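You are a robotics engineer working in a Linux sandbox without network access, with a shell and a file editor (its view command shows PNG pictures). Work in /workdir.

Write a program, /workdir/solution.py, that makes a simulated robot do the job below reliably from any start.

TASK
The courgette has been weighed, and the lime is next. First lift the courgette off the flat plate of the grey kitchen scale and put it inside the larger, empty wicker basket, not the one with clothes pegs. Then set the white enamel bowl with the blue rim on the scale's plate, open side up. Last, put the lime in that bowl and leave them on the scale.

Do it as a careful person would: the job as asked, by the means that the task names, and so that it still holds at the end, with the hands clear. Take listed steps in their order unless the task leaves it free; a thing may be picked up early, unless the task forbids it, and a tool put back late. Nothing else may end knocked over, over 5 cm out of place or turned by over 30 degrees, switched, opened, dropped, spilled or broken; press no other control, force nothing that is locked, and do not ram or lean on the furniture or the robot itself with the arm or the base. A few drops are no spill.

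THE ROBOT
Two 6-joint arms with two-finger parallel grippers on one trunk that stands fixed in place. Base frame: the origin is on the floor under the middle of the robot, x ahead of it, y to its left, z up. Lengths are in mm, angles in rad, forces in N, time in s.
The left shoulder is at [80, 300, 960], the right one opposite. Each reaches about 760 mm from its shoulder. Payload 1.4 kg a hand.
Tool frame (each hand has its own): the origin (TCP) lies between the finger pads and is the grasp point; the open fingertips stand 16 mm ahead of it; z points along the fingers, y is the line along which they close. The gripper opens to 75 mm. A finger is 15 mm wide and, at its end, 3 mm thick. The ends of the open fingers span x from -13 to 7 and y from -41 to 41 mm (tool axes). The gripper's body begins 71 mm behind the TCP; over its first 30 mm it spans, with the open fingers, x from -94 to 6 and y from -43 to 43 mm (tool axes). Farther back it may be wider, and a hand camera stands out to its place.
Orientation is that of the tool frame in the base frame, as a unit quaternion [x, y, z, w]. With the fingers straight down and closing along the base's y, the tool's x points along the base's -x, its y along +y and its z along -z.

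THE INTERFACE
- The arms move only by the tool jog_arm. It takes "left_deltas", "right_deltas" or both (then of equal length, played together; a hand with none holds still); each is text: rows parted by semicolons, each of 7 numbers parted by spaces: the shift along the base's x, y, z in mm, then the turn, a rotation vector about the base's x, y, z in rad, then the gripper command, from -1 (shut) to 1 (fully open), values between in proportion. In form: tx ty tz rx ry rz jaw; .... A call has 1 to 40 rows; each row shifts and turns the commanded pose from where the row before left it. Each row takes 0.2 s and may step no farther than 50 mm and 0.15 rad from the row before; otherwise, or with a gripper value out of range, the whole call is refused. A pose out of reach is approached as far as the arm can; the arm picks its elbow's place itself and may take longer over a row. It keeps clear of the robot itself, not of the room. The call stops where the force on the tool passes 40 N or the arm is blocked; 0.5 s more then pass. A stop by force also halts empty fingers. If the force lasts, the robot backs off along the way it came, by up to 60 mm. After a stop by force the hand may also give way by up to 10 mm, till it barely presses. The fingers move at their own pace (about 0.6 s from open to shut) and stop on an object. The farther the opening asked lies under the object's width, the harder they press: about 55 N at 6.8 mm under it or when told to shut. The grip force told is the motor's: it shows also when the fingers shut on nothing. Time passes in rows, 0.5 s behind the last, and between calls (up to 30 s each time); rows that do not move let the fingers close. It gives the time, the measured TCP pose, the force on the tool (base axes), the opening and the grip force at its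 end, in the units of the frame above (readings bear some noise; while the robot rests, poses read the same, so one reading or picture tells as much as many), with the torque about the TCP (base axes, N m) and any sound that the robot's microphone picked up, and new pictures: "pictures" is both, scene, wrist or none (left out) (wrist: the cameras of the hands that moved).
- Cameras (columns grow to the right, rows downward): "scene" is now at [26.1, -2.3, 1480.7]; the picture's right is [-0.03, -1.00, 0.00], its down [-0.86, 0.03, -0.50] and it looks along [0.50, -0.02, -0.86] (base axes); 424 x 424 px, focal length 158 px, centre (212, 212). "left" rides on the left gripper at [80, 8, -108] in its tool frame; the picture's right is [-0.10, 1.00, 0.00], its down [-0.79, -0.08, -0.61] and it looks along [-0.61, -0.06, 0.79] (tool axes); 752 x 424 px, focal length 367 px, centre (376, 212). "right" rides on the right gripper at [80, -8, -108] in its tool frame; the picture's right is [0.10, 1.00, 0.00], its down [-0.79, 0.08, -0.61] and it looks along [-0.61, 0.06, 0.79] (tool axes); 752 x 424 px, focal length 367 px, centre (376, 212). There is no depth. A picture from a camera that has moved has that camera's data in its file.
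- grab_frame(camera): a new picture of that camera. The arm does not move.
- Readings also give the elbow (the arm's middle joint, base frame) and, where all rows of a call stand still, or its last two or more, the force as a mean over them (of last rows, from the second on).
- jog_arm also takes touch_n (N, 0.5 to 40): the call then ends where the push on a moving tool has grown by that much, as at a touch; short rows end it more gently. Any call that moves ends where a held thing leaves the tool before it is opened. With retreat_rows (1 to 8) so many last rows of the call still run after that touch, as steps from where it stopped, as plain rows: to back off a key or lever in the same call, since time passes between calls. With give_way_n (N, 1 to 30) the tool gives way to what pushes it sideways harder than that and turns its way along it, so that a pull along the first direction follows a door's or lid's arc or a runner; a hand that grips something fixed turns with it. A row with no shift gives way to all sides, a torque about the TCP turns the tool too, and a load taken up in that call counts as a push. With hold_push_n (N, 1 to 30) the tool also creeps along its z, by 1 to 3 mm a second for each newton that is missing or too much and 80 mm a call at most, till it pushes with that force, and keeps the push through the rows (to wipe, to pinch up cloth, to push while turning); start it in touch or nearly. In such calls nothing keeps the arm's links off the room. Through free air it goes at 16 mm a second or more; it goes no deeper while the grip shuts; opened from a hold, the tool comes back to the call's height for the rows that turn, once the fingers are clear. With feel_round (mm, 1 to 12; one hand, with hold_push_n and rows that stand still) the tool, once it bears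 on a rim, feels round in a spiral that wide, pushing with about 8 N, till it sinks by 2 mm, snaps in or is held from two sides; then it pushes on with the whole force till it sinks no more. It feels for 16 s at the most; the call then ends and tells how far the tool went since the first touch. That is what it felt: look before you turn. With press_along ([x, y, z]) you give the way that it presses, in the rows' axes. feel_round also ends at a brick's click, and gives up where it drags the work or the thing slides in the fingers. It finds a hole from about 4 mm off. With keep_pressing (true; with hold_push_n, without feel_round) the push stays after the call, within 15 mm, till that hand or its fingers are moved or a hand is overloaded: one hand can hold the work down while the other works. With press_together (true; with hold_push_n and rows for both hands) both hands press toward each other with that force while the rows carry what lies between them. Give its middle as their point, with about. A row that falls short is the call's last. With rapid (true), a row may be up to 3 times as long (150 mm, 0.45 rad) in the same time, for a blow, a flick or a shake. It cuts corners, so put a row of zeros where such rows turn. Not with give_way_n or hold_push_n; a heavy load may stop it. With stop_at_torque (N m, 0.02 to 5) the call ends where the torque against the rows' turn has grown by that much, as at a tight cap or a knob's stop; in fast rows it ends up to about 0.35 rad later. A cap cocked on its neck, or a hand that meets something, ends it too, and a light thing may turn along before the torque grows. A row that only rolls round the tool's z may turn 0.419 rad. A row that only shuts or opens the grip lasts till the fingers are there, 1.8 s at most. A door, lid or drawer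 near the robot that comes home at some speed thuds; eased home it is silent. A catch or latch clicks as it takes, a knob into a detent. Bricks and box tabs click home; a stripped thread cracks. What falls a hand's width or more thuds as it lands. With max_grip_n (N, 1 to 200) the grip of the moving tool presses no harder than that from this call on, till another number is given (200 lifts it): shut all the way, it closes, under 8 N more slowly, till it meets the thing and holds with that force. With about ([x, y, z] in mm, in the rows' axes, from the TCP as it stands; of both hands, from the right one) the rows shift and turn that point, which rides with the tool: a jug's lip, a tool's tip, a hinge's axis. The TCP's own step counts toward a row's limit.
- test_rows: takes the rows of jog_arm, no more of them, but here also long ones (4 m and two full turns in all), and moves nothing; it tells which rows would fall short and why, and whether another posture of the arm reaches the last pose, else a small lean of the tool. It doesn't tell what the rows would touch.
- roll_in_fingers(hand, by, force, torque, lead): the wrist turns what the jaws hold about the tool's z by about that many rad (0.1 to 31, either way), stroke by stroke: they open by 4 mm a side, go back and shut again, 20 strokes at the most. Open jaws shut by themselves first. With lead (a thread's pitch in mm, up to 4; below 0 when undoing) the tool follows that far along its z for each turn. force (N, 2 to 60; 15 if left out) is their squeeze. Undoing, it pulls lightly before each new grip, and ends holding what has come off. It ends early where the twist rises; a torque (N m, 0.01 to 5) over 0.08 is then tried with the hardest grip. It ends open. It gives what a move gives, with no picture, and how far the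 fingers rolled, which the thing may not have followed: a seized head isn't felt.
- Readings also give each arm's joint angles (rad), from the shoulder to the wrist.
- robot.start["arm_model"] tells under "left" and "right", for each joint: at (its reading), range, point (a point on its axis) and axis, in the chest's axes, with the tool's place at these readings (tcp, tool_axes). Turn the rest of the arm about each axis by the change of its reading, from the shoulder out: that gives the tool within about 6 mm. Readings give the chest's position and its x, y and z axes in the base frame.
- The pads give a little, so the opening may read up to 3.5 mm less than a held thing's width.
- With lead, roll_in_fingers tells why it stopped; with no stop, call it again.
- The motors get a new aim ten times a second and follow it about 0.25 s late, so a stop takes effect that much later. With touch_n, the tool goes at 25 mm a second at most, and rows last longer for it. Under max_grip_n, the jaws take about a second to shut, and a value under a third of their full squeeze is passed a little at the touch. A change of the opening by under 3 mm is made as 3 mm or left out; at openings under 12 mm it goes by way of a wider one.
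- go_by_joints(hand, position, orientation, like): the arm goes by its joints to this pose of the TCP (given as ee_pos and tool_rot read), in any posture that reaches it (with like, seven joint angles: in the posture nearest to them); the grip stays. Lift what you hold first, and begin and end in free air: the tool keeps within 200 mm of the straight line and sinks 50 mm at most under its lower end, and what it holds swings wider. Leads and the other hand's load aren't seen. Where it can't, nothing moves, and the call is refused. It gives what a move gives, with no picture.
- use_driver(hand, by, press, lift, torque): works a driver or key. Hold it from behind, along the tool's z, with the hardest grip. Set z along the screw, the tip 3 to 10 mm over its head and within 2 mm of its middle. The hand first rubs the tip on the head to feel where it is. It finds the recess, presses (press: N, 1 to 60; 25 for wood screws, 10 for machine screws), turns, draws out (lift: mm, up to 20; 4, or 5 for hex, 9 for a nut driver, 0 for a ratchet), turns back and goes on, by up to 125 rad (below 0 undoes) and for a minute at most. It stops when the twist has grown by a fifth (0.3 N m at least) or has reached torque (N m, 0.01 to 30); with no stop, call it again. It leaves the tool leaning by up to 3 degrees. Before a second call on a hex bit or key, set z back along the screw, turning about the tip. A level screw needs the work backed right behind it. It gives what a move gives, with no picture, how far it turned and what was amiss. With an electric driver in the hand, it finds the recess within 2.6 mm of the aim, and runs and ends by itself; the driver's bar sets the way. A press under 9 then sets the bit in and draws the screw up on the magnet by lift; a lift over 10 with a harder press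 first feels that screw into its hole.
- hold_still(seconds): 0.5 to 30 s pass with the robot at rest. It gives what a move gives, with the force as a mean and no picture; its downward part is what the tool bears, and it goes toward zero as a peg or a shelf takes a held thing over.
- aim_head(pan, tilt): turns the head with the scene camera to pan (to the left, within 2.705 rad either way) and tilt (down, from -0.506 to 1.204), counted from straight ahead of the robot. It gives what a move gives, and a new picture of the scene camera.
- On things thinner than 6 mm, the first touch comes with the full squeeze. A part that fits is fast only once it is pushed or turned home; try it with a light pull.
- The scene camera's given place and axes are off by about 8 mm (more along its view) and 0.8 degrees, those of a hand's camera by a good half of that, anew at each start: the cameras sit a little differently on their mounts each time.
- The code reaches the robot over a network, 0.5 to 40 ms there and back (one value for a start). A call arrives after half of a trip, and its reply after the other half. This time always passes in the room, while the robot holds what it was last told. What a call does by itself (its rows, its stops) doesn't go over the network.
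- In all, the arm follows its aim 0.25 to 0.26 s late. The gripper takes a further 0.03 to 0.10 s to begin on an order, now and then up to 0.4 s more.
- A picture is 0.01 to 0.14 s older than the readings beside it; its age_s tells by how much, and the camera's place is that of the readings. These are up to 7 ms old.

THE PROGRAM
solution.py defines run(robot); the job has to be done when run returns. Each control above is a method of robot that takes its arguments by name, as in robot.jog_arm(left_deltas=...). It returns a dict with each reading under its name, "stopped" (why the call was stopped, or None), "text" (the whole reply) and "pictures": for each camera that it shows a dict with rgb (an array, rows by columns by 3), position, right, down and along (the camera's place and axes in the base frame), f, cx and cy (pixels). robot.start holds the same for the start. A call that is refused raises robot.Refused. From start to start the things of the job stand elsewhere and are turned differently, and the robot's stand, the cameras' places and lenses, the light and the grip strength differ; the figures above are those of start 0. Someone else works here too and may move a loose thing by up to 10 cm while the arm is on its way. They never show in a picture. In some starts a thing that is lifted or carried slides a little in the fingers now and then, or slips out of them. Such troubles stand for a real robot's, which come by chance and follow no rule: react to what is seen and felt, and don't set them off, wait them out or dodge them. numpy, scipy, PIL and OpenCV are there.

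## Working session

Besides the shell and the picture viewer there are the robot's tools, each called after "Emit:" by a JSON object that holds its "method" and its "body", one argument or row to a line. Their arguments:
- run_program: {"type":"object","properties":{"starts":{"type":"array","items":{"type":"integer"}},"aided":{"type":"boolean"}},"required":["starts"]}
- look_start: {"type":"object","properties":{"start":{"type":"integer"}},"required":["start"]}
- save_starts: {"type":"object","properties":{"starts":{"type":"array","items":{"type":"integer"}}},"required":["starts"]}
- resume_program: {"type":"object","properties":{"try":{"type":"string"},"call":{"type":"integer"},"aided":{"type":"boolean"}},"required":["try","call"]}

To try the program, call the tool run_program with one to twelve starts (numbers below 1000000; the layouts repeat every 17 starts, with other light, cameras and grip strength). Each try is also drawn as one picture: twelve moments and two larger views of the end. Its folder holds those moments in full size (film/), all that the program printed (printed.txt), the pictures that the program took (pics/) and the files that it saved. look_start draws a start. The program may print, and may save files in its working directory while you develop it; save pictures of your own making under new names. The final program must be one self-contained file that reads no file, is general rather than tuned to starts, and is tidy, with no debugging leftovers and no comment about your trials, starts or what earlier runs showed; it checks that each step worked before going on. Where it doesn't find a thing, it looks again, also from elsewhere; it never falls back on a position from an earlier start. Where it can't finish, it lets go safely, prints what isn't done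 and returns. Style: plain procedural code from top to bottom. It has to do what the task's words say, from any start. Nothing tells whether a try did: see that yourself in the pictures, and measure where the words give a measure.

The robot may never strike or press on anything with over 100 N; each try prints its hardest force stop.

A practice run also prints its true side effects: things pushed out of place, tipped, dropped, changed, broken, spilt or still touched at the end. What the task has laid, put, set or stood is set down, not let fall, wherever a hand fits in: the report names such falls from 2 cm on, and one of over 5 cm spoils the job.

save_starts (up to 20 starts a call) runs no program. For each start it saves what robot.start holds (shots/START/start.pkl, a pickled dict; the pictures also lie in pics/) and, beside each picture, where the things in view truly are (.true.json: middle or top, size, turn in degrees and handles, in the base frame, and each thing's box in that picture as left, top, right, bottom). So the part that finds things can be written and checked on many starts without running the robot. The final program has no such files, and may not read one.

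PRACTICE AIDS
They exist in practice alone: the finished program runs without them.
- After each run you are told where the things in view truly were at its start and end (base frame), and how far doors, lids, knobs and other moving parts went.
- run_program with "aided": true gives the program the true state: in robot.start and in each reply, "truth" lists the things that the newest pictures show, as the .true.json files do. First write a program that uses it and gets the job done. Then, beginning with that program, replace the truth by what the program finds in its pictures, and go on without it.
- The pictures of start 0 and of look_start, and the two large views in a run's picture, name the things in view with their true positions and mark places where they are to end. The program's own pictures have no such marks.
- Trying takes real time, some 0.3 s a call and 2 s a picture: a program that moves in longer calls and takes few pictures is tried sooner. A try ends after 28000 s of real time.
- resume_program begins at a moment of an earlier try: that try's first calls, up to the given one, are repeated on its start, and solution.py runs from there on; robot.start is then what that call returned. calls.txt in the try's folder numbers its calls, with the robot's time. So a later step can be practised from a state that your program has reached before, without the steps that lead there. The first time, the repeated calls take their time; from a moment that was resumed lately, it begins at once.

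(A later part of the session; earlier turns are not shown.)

Emit:
{"method": "run_program", "body": {
  "starts": [6012,6013,6014,6015,6016,6017,6018,6019,6020,6021,6022,6026]
}}

```text
start 6012: the program ran to its end; ended at 210 s after 114 calls; force stops 0; side effects: none; picture: runs/037_start6012/film.png
truly, at the start (base frame, mm): courgette middle [575.0, 0.0, 966.0], turned -90.0 degrees; mending basket middle [546.0, -280.0, 965.0], turned 50.0 degrees; enamel bowl middle [515.0, 384.0, 961.0], turned 149.0 degrees; kitchen scale pan top [583.0, 0.0, 943.0], turned -90.0 degrees; lime middle [547.0, 167.0, 948.0], turned -140.0 degrees; kitchen scale middle [565.0, 0.0, 934.0], turned -90.0 degrees; card laundry ticket middle [710.0, 360.0, 925.0], turned -90.0 degrees; pegs drawer middle [717.0, -310.0, 772.0], slid to 0.2 (shut 0.0, open 460.0); cells drawer middle [717.0, 345.0, 772.0], slid to 0.0 (shut 0.0, open 460.0); rechargeable cell middle [561.0, 641.0, 932.0], turned -89.0 degrees
truly, at the end (base frame, mm): courgette middle [600.0, -239.0, 959.0], turned -96.0 degrees; mending basket middle [597.0, -235.0, 965.0], turned 50.0 degrees; enamel bowl middle [577.0, 4.0, 979.0], turned 143.0 degrees; kitchen scale pan top [583.0, 0.0, 943.0], turned -90.0 degrees; lime middle [590.0, -7.0, 970.0], turned 142.0 degrees; rechargeable cell middle [511.0, 641.0, 932.0], turned -96.0 degrees; rechargeable cell middle [561.0, 641.0, 932.0], turned -89.0 degrees
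truly, parts that move: pegs drawer slides from 0 (shut) to 460 (open) mm: 0.2 at the start, 0.2 to 0.2 on the way, 0.2 at the end; cells drawer slides from 0 (shut) to 460 (open) mm: 0 at the start, 0 to 0 on the way, 0 at the end; kitchen scale tare button slides from 0 (shut) to 2 (open) mm: -0 at the start, -0 to -0 on the way, -0 at the end; moisture meter switch turns from 0 (shut) to 36 (open) degrees: -0 at the start, -0 to -0 on the way, -0 at the end; pods drawer slides from 0 (shut) to 460 (open) mm: 0 at the start, 0 to 0 on the way, 0 at the end

start 6013: the program ran to its end; ended at 265 s after 144 calls; force stops 0; side effects: none; picture: runs/037_start6013/film.png
truly, at the start (base frame, mm): courgette middle [500.0, -21.0, 966.0], turned -90.0 degrees; mending basket middle [506.0, -352.0, 965.0], turned -19.0 degrees; enamel bowl middle [504.0, 432.0, 961.0], turned 26.0 degrees; kitchen scale pan top [508.0, -21.0, 943.0], turned -90.0 degrees; lime middle [414.0, 169.0, 948.0], turned 179.0 degrees; kitchen scale middle [490.0, -21.0, 934.0], turned -90.0 degrees; card laundry ticket middle [660.0, 310.0, 925.0], turned -90.0 degrees; laundry pod middle [684.0, -170.0, 933.0], turned -76.0 degrees; cells drawer middle [667.0, 295.0, 772.0], slid to 0.0 (shut 0.0, open 460.0); pegs drawer middle [667.0, -360.0, 772.0], slid to 0.2 (shut 0.0, open 460.0); card laundry ticket middle [720.0, 310.0, 925.0], turned -95.0 degrees
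truly, at the end (base frame, mm): courgette middle [510.0, -363.0, 955.0], turned -171.0 degrees; mending basket middle [506.0, -352.0, 965.0], turned -19.0 degrees; enamel bowl middle [515.0, -35.0, 979.0], turned 15.0 degrees; kitchen scale pan top [508.0, -21.0, 943.0], turned -90.0 degrees; lime middle [530.0, -46.0, 970.0], turned 153.0 degrees; rechargeable cell middle [461.0, 591.0, 932.0], turned -96.0 degrees; rechargeable cell middle [511.0, 591.0, 932.0], turned -89.0 degrees
truly, parts that move: cells drawer slides from 0 (shut) to 460 (open) mm: 0 at the start, 0 to 0 on the way, 0 at the end; pegs drawer slides from 0 (shut) to 460 (open) mm: 0.2 at the start, 0.2 to 0.2 on the way, 0.2 at the end; peg leg ck turns from 0 (shut) to 17 (open) degrees: -0 at the start, -0 to -0 on the way, -0 at the end; peg leg cn turns from 0 (shut) to 17 (open) degrees: -0 at the start, -0 to -0 on the way, -0 at the end; peg leg cl turns from 0 (shut) to 17 (open) degrees: -0 at the start, -0 to -0 on the way, -0 at the end; peg leg co turns from 0 (shut) to 17 (open) degrees: -0 at the start, -0 to -0 on the way, -0 at the end; kitchen scale tare button slides from 0 (shut) to 2 (open) mm: -0 at the start, -0 to -0 on the way, -0 at the end; moisture meter switch turns from 0 (shut) to 36 (open) degrees: -0 at the start, -0 to -0 on the way, -0 at the end

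start 6014: the program ran to its end; ended at 234 s after 117 calls; force stops 0; side effects: none; picture: runs/037_start6014/film.png
truly, at the start (base frame, mm): courgette middle [600.0, 21.0, 966.0], turned -90.0 degrees; mending basket middle [584.0, -340.0, 965.0], turned -54.0 degrees; enamel bowl middle [600.0, 353.0, 961.0], turned -87.0 degrees; kitchen scale pan top [608.0, 21.0, 943.0], turned -90.0 degrees; lime middle [574.0, 178.0, 948.0], turned -51.0 degrees; kitchen scale middle [590.0, 21.0, 934.0], turned -90.0 degrees; card laundry ticket middle [760.0, 310.0, 925.0], turned -90.0 degrees; cells drawer middle [767.0, 295.0, 772.0], slid to 0.0 (shut 0.0, open 460.0); card laundry ticket middle [820.0, 310.0, 925.0], turned -95.0 degrees
truly, at the end (base frame, mm): courgette middle [596.0, -346.0, 954.0], turned -84.0 degrees; mending basket middle [585.0, -341.0, 965.0], turned -54.0 degrees; enamel bowl middle [606.0, 29.0, 979.0], turned -70.0 degrees; kitchen scale pan top [608.0, 21.0, 943.0], turned -90.0 degrees; lime middle [634.0, 33.0, 970.0], turned -14.0 degrees; rechargeable cell middle [561.0, 591.0, 932.0], turned -96.0 degrees
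truly, parts that move: cells drawer slides from 0 (shut) to 460 (open) mm: 0 at the start, 0 to 0 on the way, 0 at the end; pegs drawer slides from 0 (shut) to 460 (open) mm: 0.2 at the start, 0.2 to 0.2 on the way, 0.2 at the end; peg leg ck turns from 0 (shut) to 17 (open) degrees: -0 at the start, -0 to -0 on the way, -0 at the end; kitchen scale tare button slides from 0 (shut) to 2 (open) mm: -0 at the start, -0 to -0 on the way, -0 at the end; peg leg cl turns from 0 (shut) to 17 (open) degrees: -0 at the start, -0 to -0 on the way, -0 at the end; pods drawer slides from 0 (shut) to 460 (open) mm: 0 at the start, 0 to 0 on the way, 0 at the end; moisture meter switch turns from 0 (shut) to 36 (open) degrees: -0 at the start, -0 to -0 on the way, -0 at the end; tealights drawer slides from 0 (shut) to 460 (open) mm: 0 at the start, 0 to 0 on the way, 0 at the end

start 6015: the program ran to its end; ended at 198 s after 108 calls; force stops 0; side effects: none; picture: runs/037_start6015/film.png
truly, at the start (base frame, mm): courgette middle [600.0, -95.0, 966.0], turned -90.0 degrees; mending basket middle [566.0, -341.0, 965.0], turned -7.0 degrees; enamel bowl middle [562.0, 330.0, 961.0], turned -168.0 degrees; kitchen scale pan top [608.0, -95.0, 943.0], turned -90.0 degrees; lime middle [638.0, 85.0, 948.0], turned 24.0 degrees; kitchen scale middle [590.0, -95.0, 934.0], turned -90.0 degrees; rechargeable cell middle [611.0, 591.0, 932.0], turned -89.0 degrees
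truly, at the end (base frame, mm): courgette middle [559.0, -332.0, 954.0], turned -156.0 degrees; mending basket middle [567.0, -340.0, 965.0], turned -6.0 degrees; enamel bowl middle [604.0, -86.0, 979.0], turned -173.0 degrees; kitchen scale pan top [608.0, -95.0, 943.0], turned -90.0 degrees; lime middle [620.0, -78.0, 970.0], turned -26.0 degrees; rechargeable cell middle [561.0, 591.0, 932.0], turned -96.0 degrees
truly, parts that move: pegs drawer slides from 0 (shut) to 460 (open) mm: 0.2 at the start, 0.2 to 0.2 on the way, 0.2 at the end; peg leg ck turns from 0 (shut) to 17 (open) degrees: -0 at the start, -0 to -0 on the way, -0 at the end; peg leg cn turns from 0 (shut) to 17 (open) degrees: -0 at the start, -0 to -0 on the way, -0 at the end; peg leg cl turns from 0 (shut) to 17 (open) degrees: -0 at the start, -0 to -0 on the way, -0 at the end; kitchen scale tare button slides from 0 (shut) to 2 (open) mm: -0 at the start, -0 to -0 on the way, -0 at the end; peg leg co turns from 0 (shut) to 17 (open) degrees: -0 at the start, -0 to -0 on the way, -0 at the end; moisture meter switch turns from 0 (shut) to 36 (open) degrees: -0 at the start, -0 to -0 on the way, -0 at the end; cells drawer slides from 0 (shut) to 460 (open) mm: 0 at the start, 0 to 0 on the way, 0 at the end

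start 6016: the program ran to its end; ended at 190 s after 106 calls; force stops 0; side effects: none; picture: runs/037_start6016/film.png
truly, at the start (base frame, mm): courgette middle [500.0, -22.0, 966.0], turned -90.0 degrees; mending basket middle [494.0, -342.0, 965.0], turned -155.0 degrees; enamel bowl middle [507.0, 420.0, 961.0], turned 60.0 degrees; kitchen scale pan top [508.0, -22.0, 943.0], turned -90.0 degrees; lime middle [465.0, 156.0, 948.0], turned 62.0 degrees; card laundry ticket middle [660.0, 410.0, 925.0], turned -90.0 degrees; kitchen scale middle [490.0, -22.0, 934.0], turned -90.0 degrees; card laundry ticket middle [720.0, 410.0, 925.0], turned -95.0 degrees
truly, at the end (base frame, mm): courgette middle [497.0, -340.0, 954.0], turned -126.0 degrees; mending basket middle [494.0, -342.0, 965.0], turned -155.0 degrees; enamel bowl middle [516.0, -25.0, 979.0], turned 71.0 degrees; kitchen scale pan top [508.0, -22.0, 943.0], turned -90.0 degrees; lime middle [529.0, -18.0, 970.0], turned 60.0 degrees; rechargeable cell middle [461.0, 691.0, 932.0], turned -96.0 degrees; rechargeable cell middle [511.0, 691.0, 932.0], turned -89.0 degrees; leak alarm middle [483.0, 850.0, 938.0], turned -90.0 degrees; yellow duster middle [533.0, -811.0, 926.0], its own corners [[414.0, -731.0, 926.0], [449.0, -925.0, 926.0], [645.0, -890.0, 926.0], [610.0, -696.0, 926.0]], 100% lying open
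truly, parts that move: pegs drawer slides from 0 (shut) to 460 (open) mm: 0.2 at the start, 0.2 to 0.2 on the way, 0.2 at the end; kitchen scale tare button slides from 0 (shut) to 2 (open) mm: -0 at the start, -0 to -0 on the way, -0 at the end; peg leg cn turns from 0 (shut) to 17 (open) degrees: -0 at the start, -0 to -0 on the way, -0 at the end; peg leg ck turns from 0 (shut) to 17 (open) degrees: -0 at the start, -0 to -0 on the way, -0 at the end; peg leg co turns from 0 (shut) to 17 (open) degrees: -0 at the start, -0 to -0 on the way, -0 at the end; peg leg cl turns from 0 (shut) to 17 (open) degrees: -0 at the start, -0 to -0 on the way, -0 at the end; moisture meter switch turns from 0 (shut) to 36 (open) degrees: -0 at the start, -0 to -0 on the way, -0 at the end; cells drawer slides from 0 (shut) to 460 (open) mm: 0 at the start, 0 to 0 on the way, 0 at the end

start 6017: the program ran to its end; ended at 210 s after 106 calls; force stops 0; side effects: none; picture: runs/037_start6017/film.png
truly, at the start (base frame, mm): courgette middle [600.0, 19.0, 966.0], turned -90.0 degrees; mending basket middle [613.0, -306.0, 965.0], turned 104.0 degrees; enamel bowl middle [597.0, 398.0, 961.0], turned 40.0 degrees; kitchen scale pan top [608.0, 19.0, 943.0], turned -90.0 degrees; lime middle [569.0, 199.0, 948.0], turned -1.0 degrees; kitchen scale middle [590.0, 19.0, 934.0], turned -90.0 degrees; card laundry ticket middle [760.0, 310.0, 925.0], turned -90.0 degrees; cells drawer middle [767.0, 295.0, 772.0], slid to 0.0 (shut 0.0, open 460.0); pegs drawer middle [767.0, -360.0, 772.0], slid to 0.2 (shut 0.0, open 460.0); laundry pod middle [784.0, -170.0, 933.0], turned -76.0 degrees; card laundry ticket middle [820.0, 310.0, 925.0], turned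 -95.0 degrees
truly, at the end (base frame, mm): courgette middle [622.0, -315.0, 954.0], turned -107.0 degrees; mending basket middle [613.0, -306.0, 965.0], turned 104.0 degrees; enamel bowl middle [610.0, 22.0, 979.0], turned 19.0 degrees; kitchen scale pan top [608.0, 19.0, 943.0], turned -90.0 degrees; lime middle [633.0, 11.0, 970.0], turned -16.0 degrees
truly, parts that move: cells drawer slides from 0 (shut) to 460 (open) mm: 0 at the start, 0 to 0 on the way, 0 at the end; pegs drawer slides from 0 (shut) to 460 (open) mm: 0.2 at the start, 0.2 to 0.2 on the way, 0.2 at the end; peg leg cn turns from 0 (shut) to 17 (open) degrees: -0 at the start, -0 to -0 on the way, -0 at the end; peg leg ck turns from 0 (shut) to 17 (open) degrees: -0 at the start, -0 to -0 on the way, -0 at the end; peg leg cl turns from 0 (shut) to 17 (open) degrees: -0 at the start, -0 to -0 on the way, -0 at the end; kitchen scale tare button slides from 0 (shut) to 2 (open) mm: -0 at the start, -0 to -0 on the way, -0 at the end; button press ram slides from 0 (shut) to 64 (open) mm: 0 at the start, 0 to 0 on the way, 0 at the end; pods drawer slides from 0 (shut) to 460 (open) mm: 0 at the start, 0 to 0 on the way, 0 at the end

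start 6018: the program ran to its end; ended at 191 s after 110 calls; force stops 0; side effects: none; picture: runs/037_start6018/film.png
truly, at the start (base frame, mm): courgette middle [550.0, -59.0, 966.0], turned -90.0 degrees; mending basket middle [551.0, -457.0, 965.0], turned -32.0 degrees; enamel bowl middle [531.0, 295.0, 961.0], turned -26.0 degrees; kitchen scale pan top [558.0, -59.0, 943.0], turned -90.0 degrees; lime middle [510.0, 100.0, 948.0], turned 39.0 degrees; kitchen scale middle [540.0, -59.0, 934.0], turned -90.0 degrees; rechargeable cell middle [511.0, 641.0, 932.0], turned -96.0 degrees; card laundry ticket middle [710.0, 360.0, 925.0], turned -90.0 degrees; pegs drawer middle [717.0, -310.0, 772.0], slid to 0.2 (shut 0.0, open 460.0); rechargeable cell middle [561.0, 641.0, 932.0], turned -89.0 degrees; cells drawer middle [717.0, 345.0, 772.0], slid to 0.0 (shut 0.0, open 460.0)
truly, at the end (base frame, mm): courgette middle [557.0, -461.0, 954.0], turned -58.0 degrees; mending basket middle [551.0, -457.0, 965.0], turned -32.0 degrees; enamel bowl middle [566.0, -64.0, 979.0], turned -30.0 degrees; kitchen scale pan top [558.0, -59.0, 943.0], turned -90.0 degrees; lime middle [577.0, -60.0, 970.0], turned 41.0 degrees; rechargeable cell middle [511.0, 641.0, 932.0], turned -96.0 degrees; rechargeable cell middle [561.0, 641.0, 932.0], turned -89.0 degrees
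truly, parts that move: pegs drawer slides from 0 (shut) to 460 (open) mm: 0.2 at the start, 0.2 to 0.2 on the way, 0.2 at the end; cells drawer slides from 0 (shut) to 460 (open) mm: 0 at the start, 0 to 0 on the way, 0 at the end; peg leg cn turns from 0 (shut) to 17 (open) degrees: -0 at the start, -0 to -0 on the way, -0 at the end; peg leg co turns from 0 (shut) to 17 (open) degrees: -0 at the start, -0 to -0 on the way, -0 at the end; kitchen scale tare button slides from 0 (shut) to 2 (open) mm: -0 at the start, -0 to -0 on the way, -0 at the end; moisture meter switch turns from 0 (shut) to 36 (open) degrees: -0 at the start, -0 to -0 on the way, -0 at the end; pods drawer slides from 0 (shut) to 460 (open) mm: 0 at the start, 0 to 0 on the way, 0 at the end

start 6019: the program ran to its end; ended at 191 s after 103 calls; force stops 0; side effects: none; picture: runs/037_start6019/film.png
truly, at the start (base frame, mm): courgette middle [600.0, -89.0, 966.0], turned -90.0 degrees; mending basket middle [592.0, -397.0, 965.0], turned -103.0 degrees; enamel bowl middle [553.0, 324.0, 961.0], turned 16.0 degrees; kitchen scale pan top [608.0, -89.0, 943.0], turned -90.0 degrees; lime middle [501.0, 55.0, 948.0], turned 5.0 degrees; kitchen scale middle [590.0, -89.0, 934.0], turned -90.0 degrees; pegs drawer middle [767.0, -360.0, 772.0], slid to 0.2 (shut 0.0, open 460.0); laundry pod middle [784.0, -170.0, 933.0], turned -76.0 degrees; rechargeable cell middle [611.0, 591.0, 932.0], turned -89.0 degrees
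truly, at the end (base frame, mm): courgette middle [595.0, -407.0, 954.0], turned -131.0 degrees; mending basket middle [592.0, -397.0, 965.0], turned -103.0 degrees; enamel bowl middle [605.0, -94.0, 979.0], turned -37.0 degrees; kitchen scale pan top [608.0, -89.0, 943.0], turned -90.0 degrees; lime middle [619.0, -79.0, 970.0], turned 7.0 degrees; rechargeable cell middle [561.0, 591.0, 932.0], turned -96.0 degrees
truly, parts that move: pegs drawer slides from 0 (shut) to 460 (open) mm: 0.2 at the start, 0.2 to 0.2 on the way, 0.2 at the end; peg leg ck turns from 0 (shut) to 17 (open) degrees: -0 at the start, -0 to -0 on the way, -0 at the end; peg leg cn turns from 0 (shut) to 17 (open) degrees: -0 at the start, -0 to -0 on the way, -0 at the end; peg leg cl turns from 0 (shut) to 17 (open) degrees: -0 at the start, -0 to -0 on the way, -0 at the end; peg leg co turns from 0 (shut) to 17 (open) degrees: -0 at the start, -0 to -0 on the way, -0 at the end; kitchen scale tare button slides from 0 (shut) to 2 (open) mm: -0 at the start, -0 to -0 on the way, -0 at the end; moisture meter switch turns from 0 (shut) to 36 (open) degrees: -0 at the start, -0 to -0 on the way, -0 at the end; cells drawer slides from 0 (shut) to 460 (open) mm: 0 at the start, 0 to 0 on the way, 0 at the end

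start 6020: the program ran to its end; ended at 200 s after 103 calls; force stops 0; side effects: none; picture: runs/037_start6020/film.png
truly, at the start (base frame, mm): courgette middle [650.0, 43.0, 966.0], turned -90.0 degrees; mending basket middle [635.0, -298.0, 965.0], turned 30.0 degrees; enamel bowl middle [676.0, 450.0, 961.0], turned 3.0 degrees; kitchen scale pan top [658.0, 43.0, 943.0], turned -90.0 degrees; lime middle [546.0, 179.0, 948.0], turned -113.0 degrees; kitchen scale middle [640.0, 43.0, 934.0], turned -90.0 degrees; card laundry ticket middle [810.0, 360.0, 925.0], turned -90.0 degrees; rechargeable cell middle [661.0, 641.0, 932.0], turned -89.0 degrees; cells drawer middle [817.0, 345.0, 772.0], slid to 0.0 (shut 0.0, open 460.0)
truly, at the end (base frame, mm): courgette middle [638.0, -303.0, 959.0], turned -111.0 degrees; mending basket middle [636.0, -299.0, 965.0], turned 30.0 degrees; enamel bowl middle [663.0, 38.0, 979.0], turned -12.0 degrees; lime middle [692.0, 22.0, 970.0], turned -87.0 degrees
truly, parts that move: cells drawer slides from 0 (shut) to 460 (open) mm: 0 at the start, 0 to 0 on the way, 0 at the end; pegs drawer slides from 0 (shut) to 460 (open) mm: 0.2 at the start, 0.2 to 0.2 on the way, 0.2 at the end; kitchen scale tare button slides from 0 (shut) to 2 (open) mm: -0 at the start, -0 to -0 on the way, -0 at the end; peg leg ck turns from 0 (shut) to 17 (open) degrees: -0 at the start, -0 to -0 on the way, -0 at the end; peg leg cl turns from 0 (shut) to 17 (open) degrees: -0 at the start, -0 to -0 on the way, -0 at the end; moisture meter switch turns from 0 (shut) to 36 (open) degrees: -0 at the start, -0 to -0 on the way, -0 at the end; pods drawer slides from 0 (shut) to 460 (open) mm: 0 at the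 start, 0 to 0 on the way, 0 at the end; peg leg cn turns from 0 (shut) to 17 (open) degrees: -0 at the start, -0 to -0 on the way, -0 at the end

start 6021: the program ran to its end; ended at 201 s after 112 calls; force stops 0; side effects: none; picture: runs/037_start6021/film.png
truly, at the start (base frame, mm): courgette middle [550.0, -95.0, 966.0], turned -90.0 degrees; mending basket middle [545.0, -411.0, 965.0], turned 160.0 degrees; enamel bowl middle [494.0, 330.0, 961.0], turned 106.0 degrees; kitchen scale pan top [558.0, -95.0, 943.0], turned -90.0 degrees; lime middle [608.0, 78.0, 948.0], turned 118.0 degrees; kitchen scale middle [540.0, -95.0, 934.0], turned -90.0 degrees; rechargeable cell middle [561.0, 591.0, 932.0], turned -89.0 degrees; card laundry ticket middle [710.0, 310.0, 925.0], turned -90.0 degrees; cells drawer middle [717.0, 295.0, 772.0], slid to 0.0 (shut 0.0, open 460.0); pegs drawer middle [717.0, -360.0, 772.0], slid to 0.2 (shut 0.0, open 460.0); laundry pod middle [734.0, -170.0, 933.0], turned -76.0 degrees
truly, at the end (base frame, mm): courgette middle [547.0, -402.0, 954.0], turned -173.0 degrees; mending basket middle [546.0, -411.0, 965.0], turned 160.0 degrees; enamel bowl middle [562.0, -90.0, 979.0], turned 96.0 degrees; kitchen scale pan top [558.0, -95.0, 943.0], turned -90.0 degrees; lime middle [578.0, -102.0, 970.0], turned 135.0 degrees; rechargeable cell middle [511.0, 591.0, 932.0], turned -96.0 degrees; leak alarm middle [533.0, 750.0, 938.0], turned -90.0 degrees; rechargeable cell middle [561.0, 591.0, 932.0], turned -89.0 degrees
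truly, parts that move: cells drawer slides from 0 (shut) to 460 (open) mm: 0 at the start, 0 to 0 on the way, 0 at the end; pegs drawer slides from 0 (shut) to 460 (open) mm: 0.2 at the start, 0.2 to 0.2 on the way, 0.2 at the end; kitchen scale tare button slides from 0 (shut) to 2 (open) mm: -0 at the start, -0 to -0 on the way, -0 at the end; peg leg ck turns from 0 (shut) to 17 (open) degrees: -0 at the start, -0 to -0 on the way, -0 at the end; peg leg cn turns from 0 (shut) to 17 (open) degrees: -0 at the start, -0 to -0 on the way, -0 at the end; peg leg cl turns from 0 (shut) to 17 (open) degrees: -0 at the start, -0 to -0 on the way, -0 at the end; moisture meter switch turns from 0 (shut) to 36 (open) degrees: -0 at the start, -0 to -0 on the way, -0 at the end; peg leg co turns from 0 (shut) to 17 (open) degrees: -0 at the start, -0 to -0 on the way, -0 at the end

start 6022: the program ran to its end; ended at 202 s after 109 calls; force stops 0; side effects: none; picture: runs/037_start6022/film.png
truly, at the start (base frame, mm): courgette middle [600.0, -34.0, 966.0], turned -90.0 degrees; mending basket middle [558.0, -346.0, 965.0], turned 79.0 degrees; enamel bowl middle [614.0, 368.0, 961.0], turned 152.0 degrees; kitchen scale pan top [608.0, -34.0, 943.0], turned -90.0 degrees; lime middle [612.0, 117.0, 948.0], turned 160.0 degrees; card laundry ticket middle [760.0, 260.0, 925.0], turned -90.0 degrees; kitchen scale middle [590.0, -34.0, 934.0], turned -90.0 degrees; cells drawer middle [767.0, 245.0, 772.0], slid to 0.0 (shut 0.0, open 460.0); card laundry ticket middle [820.0, 260.0, 925.0], turned -95.0 degrees; leak alarm middle [583.0, 700.0, 938.0], turned -90.0 degrees; laundry pod middle [639.0, -313.0, 583.0], turned -90.0 degrees
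truly, at the end (base frame, mm): courgette middle [554.0, -351.0, 954.0], turned -127.0 degrees; mending basket middle [558.0, -346.0, 965.0], turned 79.0 degrees; enamel bowl middle [614.0, -27.0, 979.0], turned 145.0 degrees; kitchen scale pan top [608.0, -34.0, 943.0], turned -90.0 degrees; lime middle [626.0, -26.0, 970.0], turned 172.0 degrees; rechargeable cell middle [561.0, 541.0, 932.0], turned -96.0 degrees
truly, parts that move: cells drawer slides from 0 (shut) to 460 (open) mm: 0 at the start, 0 to 0 on the way, 0 at the end; peg leg cn turns from 0 (shut) to 17 (open) degrees: -0 at the start, -0 to -0 on the way, -0 at the end; peg leg ck turns from 0 (shut) to 17 (open) degrees: -0 at the start, -0 to -0 on the way, -0 at the end; peg leg cl turns from 0 (shut) to 17 (open) degrees: -0 at the start, -0 to -0 on the way, -0 at the end; kitchen scale tare button slides from 0 (shut) to 2 (open) mm: -0 at the start, -0 to -0 on the way, -0 at the end; peg leg co turns from 0 (shut) to 17 (open) degrees: -0 at the start, -0 to -0 on the way, -0 at the end; pegs drawer slides from 0 (shut) to 460 (open) mm: 0.2 at the start, 0.2 to 0.2 on the way, 0.2 at the end; pods drawer slides from 0 (shut) to 460 (open) mm: 0 at the start, 0 to 0 on the way, 0 at the end

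start 6026: the program ran to its end; ended at 193 s after 108 calls; force stops 0; side effects: none; picture: runs/037_start6026/film.png
truly, at the start (base frame, mm): courgette middle [550.0, 72.0, 966.0], turned -90.0 degrees; mending basket middle [525.0, -294.0, 965.0], turned -163.0 degrees; enamel bowl middle [496.0, 468.0, 961.0], turned -8.0 degrees; kitchen scale pan top [558.0, 72.0, 943.0], turned -90.0 degrees; lime middle [500.0, 247.0, 948.0], turned 17.0 degrees; kitchen scale middle [540.0, 72.0, 934.0], turned -90.0 degrees; card laundry ticket middle [710.0, 360.0, 925.0], turned -90.0 degrees; cells drawer middle [717.0, 345.0, 772.0], slid to 0.0 (shut 0.0, open 460.0); pegs drawer middle [717.0, -310.0, 772.0], slid to 0.2 (shut 0.0, open 460.0)
truly, at the end (base frame, mm): courgette middle [529.0, -298.0, 954.0], turned -136.0 degrees; mending basket middle [525.0, -294.0, 965.0], turned -163.0 degrees; enamel bowl middle [564.0, 66.0, 979.0], turned -15.0 degrees; kitchen scale pan top [558.0, 72.0, 943.0], turned -90.0 degrees; lime middle [593.0, 80.0, 970.0], turned -7.0 degrees; rechargeable cell middle [511.0, 641.0, 932.0], turned -96.0 degrees; rechargeable cell middle [561.0, 641.0, 932.0], turned -89.0 degrees; leak alarm middle [533.0, 800.0, 938.0], turned -90.0 degrees
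truly, parts that move: cells drawer slides from 0 (shut) to 460 (open) mm: 0 at the start, 0 to 0 on the way, 0 at the end; pegs drawer slides from 0 (shut) to 460 (open) mm: 0.2 at the start, 0.2 to 0.2 on the way, 0.2 at the end; peg leg ck turns from 0 (shut) to 17 (open) degrees: -0 at the start, -0 to -0 on the way, -0 at the end; kitchen scale tare button slides from 0 (shut) to 2 (open) mm: -0 at the start, -0 to -0 on the way, -0 at the end; peg leg cl turns from 0 (shut) to 17 (open) degrees: -0 at the start, -0 to -0 on the way, -0 at the end; moisture meter switch turns from 0 (shut) to 36 (open) degrees: -0 at the start, -0 to -0 on the way, -0 at the end; peg leg cn turns from 0 (shut) to 17 (open) degrees: -0 at the start, -0 to -0 on the way, -0 at the end; peg leg co turns from 0 (shut) to 17 (open) degrees: -0 at the start, -0 to -0 on the way, -0 at the end
```

```bash
cd /workdir; bash s.sh 037; bash final.sh; wc solution.py; awk 'length>116' solution.py; python -m pyflakes solution.py 2>&1 | head; grep -n "print\|open(\|pickle\|truth" solution.py; cat src/b_geom.py
```

```text
start6012 co: op41.2 moved-ba low8 rel L[602 -233 954]0.51 bo: op7.1 low4 rel li: op44.6 low-11 rel
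start6013 co: op41.2 unseen low3 rel L[510 -354 954]0.71 bo: op2.8 STOP(travel the held thing left t) rel bo: op3.4 STOP(travel the held thing left t) rel bo: op6.5 low10 rel li: op43.7 low0 rel
start6014 co: op42.0 low21 low20 rel L[597 -338 954]0.63 bo: op7.0 low8 rel li: op44.2 low-8 rel
start6015 co: op41.0 unseen low5 rel L[565 -325 954]0.81 bo: op6.8 low6 rel li: op45.0 low1 rel
start6016 co: op40.6 unseen low-4 rel L[495 -337 954]0.60 bo: op2.6 low2 rel li: op45.4 low-4 rel
start6017 co: op42.4 low10 rel L[629 -294 954]0.61 bo: op7.2 low7 rel li: op44.8 slid7/32 low-10 rel
start6018 co: op40.8 low5 rel L[553 -467 954]0.66 bo: op2.7 low2 rel li: op45.1 low-10 rel
start6019 co: op41.6 low6 rel L[596 -407 954]0.66 bo: op2.8 low3 rel li: op44.9 low-8 rel
start6020 co: op40.9 unseen low4 rel L[634 -325 954]0.65 bo: op4.6 slid16/1 low3 rel li: op50.6 unseen low-4 rel
start6021 co: op41.3 unseen low4 rel L[546 -392 954]0.84 bo: moved-bo op5.7 low2 rel li: op44.8 low-9 rel
start6022 co: op41.3 low8 rel L[558 -353 954]0.57 bo: op2.6 low3 rel li: op46.4 low-10 rel
start6026 co: op41.4 low11 rel L[546 -298 954]0.73 bo: op6.1 low2 rel li: op47.9 low-2 rel
 1343  8564 64553 solution.py
python3.13: No module named pyflakes
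1343:            print(f"Not done: the {name} is not {'on' if name == 'bowl' else 'in'} the {goal}.")

# ---------------------------------------------------------------- geometry

def turn(axis, angle):
    """Rotation matrices about a unit axis."""
    angle = np.asarray(angle, float)[..., None, None]
    cross = np.cross(axis, -np.eye(3))
    return np.eye(3) + np.sin(angle) * cross + (1 - np.cos(angle)) * cross @ cross


def apply(R, vector):
    return np.einsum("...ij,...j->...i", R, vector)


def placed(pose, points):
    """Points given in the frame of a pose, in the outer frame."""
    return pose[0][..., None, :] + points @ np.swapaxes(pose[1], -1, -2)


def compose(outer, inner):
    return outer[0] + apply(outer[1], inner[0]), outer[1] @ inner[1]


def inverse(pose):
    back = np.swapaxes(pose[1], -1, -2)
    return -apply(back, pose[0]), back


def subset(pose, index):
    return pose[0][index], pose[1][index]


def heading(R):
    return np.arctan2(R[1, 0], R[0, 0])


def combinations(*values):
    return [grid.ravel() for grid in np.meshgrid(*values, indexing="ij")]


def unit(vectors):
    return vectors / (np.linalg.norm(vectors, axis=-1, keepdims=True) + 1e-9)


def ramp(value, low, high):
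    return np.clip((value - low) / (high - low), 0, 1)


def angle_between(R, other):
    return np.arccos(np.clip((R * other).sum((-1, -2)) / 2 - 0.5, -1, 1))


def nudged(pose, step):
    """A pose shifted by the first three numbers of a step, and turned by the last three."""
    return pose[0] + step[..., :3], Rotation.from_rotvec(step[..., 3:]).as_matrix() @ pose[1]


def step_between(pose, other):
    turned = Rotation.from_matrix(other[1] @ np.swapaxes(pose[1], -1, -2)).as_rotvec()
    return np.concatenate([other[0] - pose[0], turned], -1)


def arm_base(arm):
    return np.array([60.0, 300.0 * SIDE[arm["hand"]], 960.0])


def bias(arm):
    """How far the joints are believed to stand from their readings."""
    return arm["belief"][arm["hand"]]


def arm_points(arm, q):
    """Shoulder, elbow, wrist pitch joint and wrist yaw joint at joint angles q."""
    upper = np.pi / 2 - q[..., 1]
    fore = upper + ELBOW_CRANK - q[..., 2]
    last = np.pi / 2 - q[..., 1:4].sum(-1)
    slopes = np.stack([0 * upper, upper, fore, last], -1)[..., None]
    outward = turn(Z, q[..., 0])[..., None, :, 0]
    links = np.array([[20.0], [UPPER_ARM], [FOREARM], [WRIST]])
    return arm_base(arm) + np.cumsum(links * (np.cos(slopes) * outward + np.sin(slopes) * Z), -2)


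def tool_at(arm, q):
    R = (turn(Z, q[..., 0]) @ turn(Y, q[..., 1:4].sum(-1) - np.pi) @ turn(X, q[..., 4])
         @ turn(Z, q[..., 5]) @ FINGERS_DOWN)
    return arm_points(arm, q)[..., 3, :] + R @ TOOL, R


def joints_for(arm, pose):
    """Joint angles for tool poses, and by how many mm those stay inside the arm's limits."""
    p, R = pose
    wrist = p - R @ TOOL - arm_base(arm)
    swing = np.arctan2(wrist[..., 1], wrist[..., 0])
    R = turn(Z, -swing) @ R
    yaw = np.arcsin(np.clip(R[..., 1, 2], -1, 1))
    pitch = np.arctan2(-R[..., 0, 2], -R[..., 2, 2])
    R = turn(Y, -pitch) @ R
    roll = np.arctan2(-R[..., 0, 1], -R[..., 0, 0])
    out = np.hypot(wrist[..., 0], wrist[..., 1]) - 20 + WRIST * np.sin(pitch)
    up = wrist[..., 2] + WRIST * np.cos(pitch)
    span = np.hypot(out, up)
    bend = np.arccos(np.clip((span**2 - UPPER_ARM**2 - FOREARM**2) / (2 * UPPER_ARM * FOREARM), -1, 1))
    shoulder = np.arctan2(out, up) - np.arctan2(FOREARM * np.sin(bend), UPPER_ARM + FOREARM * np.cos(bend))
    elbow = bend + ELBOW_CRANK
    q = np.stack([swing, shoulder, elbow, pitch + np.pi - shoulder - elbow, yaw, roll], -1)
    read = q - bias(arm)
    stretch_room = (UPPER_ARM + FOREARM) * (1 - np.cos(np.maximum(read[..., 2] - ELBOW_CRANK, 0) / 2))
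    return q, np.minimum(stretch_room, 300 * (JOINT_HIGH[3:] - abs(read[..., 3:])).min(-1))


def hand_balls(opening):
    fingers = [(x, side * (opening / 2 + r), z, r) for x, z, r in FINGER for side in (-1, 1)]
    return np.array(fingers + PALM + MOTOR + CAMERA, float)


def thing_balls(name):
    """A thing that gets carried, as balls in its own frame."""
    if name == "lime":
        return np.array([(-6, 0, 0, 23), (6, 0, 0, 23)], float)
    if name == "courgette":
        return np.array([(x, 0, 0, 22) for x in range(-82, 60, 20)] + [(78, 0, 0, 15), (98, 0, 0, 7)], float)
    return np.array([(r * np.cos(a), r * np.sin(a), z, 3) for a in rad(np.arange(0, 360, 20))
                     for r, z in ((BOWL_FOOT, -32.5), (BOWL_RIM, 32.5))])


def outside_rectangle(points, half_x, half_y, corner):
    """Signed distance in plan from a rectangle with round corners."""
    u, v = abs(points[..., 0]) - half_x + corner, abs(points[..., 1]) - half_y + corner
    return np.hypot(np.maximum(u, 0), np.maximum(v, 0)) + np.minimum(np.maximum(u, v), 0) - corner


def distance_to(name, pose, points):
    """How far points lie from a thing; of a basket or bowl, from its wall."""
    local = (points - pose[0]) @ pose[1]
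    x, y, z = np.moveaxis(local, -1, 0)
    if name == "scale":
        side, top = outside_rectangle(local, 110, 85, 15), z - 9
        return np.hypot(np.maximum(side, 0), np.maximum(top, 0)) + np.minimum(np.maximum(side, top), 0)
    if name == "basket":
        level = np.clip(z, -40, 33)
        side = outside_rectangle(local, 108 + 0.12 * level, 79 + 0.1 * level, 28)
        return np.hypot(side, np.maximum(z - 33, 0)) - 7
    if name == "bowl":
        out, up, flare = np.hypot(x, y) - BOWL_FOOT, z + 33, BOWL_RIM - BOWL_FOOT
        along = np.clip((out * flare + up * 66) / (flare**2 + 66**2), 0, 1)
        return np.hypot(out - along * flare, up - along * 66) - 3
    behind, ahead = (-6, 6) if name == "lime" else (-82, 82)
    return np.sqrt((x - np.clip(x, behind, ahead))**2 + y**2 + z**2) - 23


def gaps(pose, balls, things, ground=WORKTOP):
    """For each ball at each pose, the room left to the things and to the ground."""
    points = placed(pose, balls[:, :3])
    room = points[..., 2] - ground
    for name, where in things.items():
        room = np.minimum(room, distance_to(name, where, points))
    return room - balls[:, 3]


def without(things, *names):
    return {name: pose for name, pose in things.items() if name not in names}


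def lies_over(points, name, pose, margin=0):
    """Whether points lie, in plan, over the scale or over the floor of the basket or bowl."""
    local = (points - pose[0]) @ pose[1]
    shape = {"scale": (110, 85, 20), "basket": (100, 70, 20), "bowl": [BOWL_RIM - 15] * 3}[name]
    return outside_rectangle(local, *shape) < margin


def leans(name, things):
    """Whether this is the bowl, propped up on one side."""
    return name == "bowl" and name in things and things[name][1][2, 2] < np.cos(rad(14))


def support(name, points, things):
    """Height of what a thing would bear on at these places."""
    height = np.full(points.shape[:-1], WORKTOP)
    for carrier in {"courgette": ("scale", "basket"), "bowl": ("scale",), "lime": FLOOR}.get(name, ()):
        if carrier in things and not leans(carrier, things):
            pose = things[carrier]
            if (name, carrier) == ("courgette", "basket"):
                height[lies_over(points, carrier, pose, 24)] = pose[0][2] + HALF_HEIGHT[carrier]
            height[lies_over(points, carrier, pose)] = pose[0][2] - HALF_HEIGHT[carrier] + FLOOR[carrier]
    return height


def rested(name, pose, things):
    """Poses lowered onto whatever is there; the courgette tilts if it bridges two heights."""
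    p, R = pose
    if name != "courgette":
        above = HALF_HEIGHT[name] * R[..., 2, 2] + BOWL_FOOT * np.hypot(R[..., 0, 2], R[..., 1, 2])
        return p * [1, 1, 0] + (support(name, p, things) + above)[..., None] * Z, R
    behind, ahead = combinations(*[np.arange(75, 0, -20)] * 2)
    low, high = [support(name, placed(pose, np.outer(along, X)), things) for along in (-behind, ahead)]
    slopes = (high - low) / (behind + ahead)
    heights = low + slopes * behind
    slope = np.take_along_axis(slopes, heights.argmax(-1)[..., None], -1)[..., 0]
    return p * [1, 1, 0] + (heights.max(-1) + HALF_HEIGHT[name])[..., None] * Z, R @ turn(Y, -np.arctan(slope))
```

```bash
cd /workdir; python - <<'E'
import ast,collections
src=open('solution.py').read(); t=ast.parse(src)
loads=collections.Counter(n.id for n in ast.walk(t) if isinstance(n,ast.Name) and isinstance(n.ctx,ast.Load))
top=[n.name for n in t.body if isinstance(n,ast.FunctionDef)]+[x.id for n in t.body if isinstance(n,ast.Assign) for y in n.targets for x in ast.walk(y) if isinstance(x,ast.Name)]+[a.asname or a.name for n in t.body if isinstance(n,(ast.Import,ast.ImportFrom)) for a in n.names]
print('unused top',[n for n in top if not loads[n]])
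for f in t.body:
    if isinstance(f,ast.FunctionDef):
        l={n.id for n in ast.walk(f) if isinstance(n,ast.Name) and isinstance(n.ctx,ast.Load)}
        s={n.id for n in ast.walk(f) if isinstance(n,ast.Name) and isinstance(n.ctx,ast.Store)}|{a.arg for a in f.args.args}
        if s-l-{'_'}: print(f.name,s-l-{'_'})
E
grep -n -i "trial\|start\b.*[0-9]\|debug\|TODO\|run 0" solution.py | head; md5sum solution.py; cp solution.py /tmp/final_v10.py
```

```text
unused top []
803:    length = np.linalg.norm(tool_at(arm, goal)[0] - tool_at(arm, start)[0]) + 150 * abs(goal - start).max()
804:    path = np.linspace(start, goal, 2 + int(length / 20))
0753234112b49a915b60a3999829e719  solution.py
```

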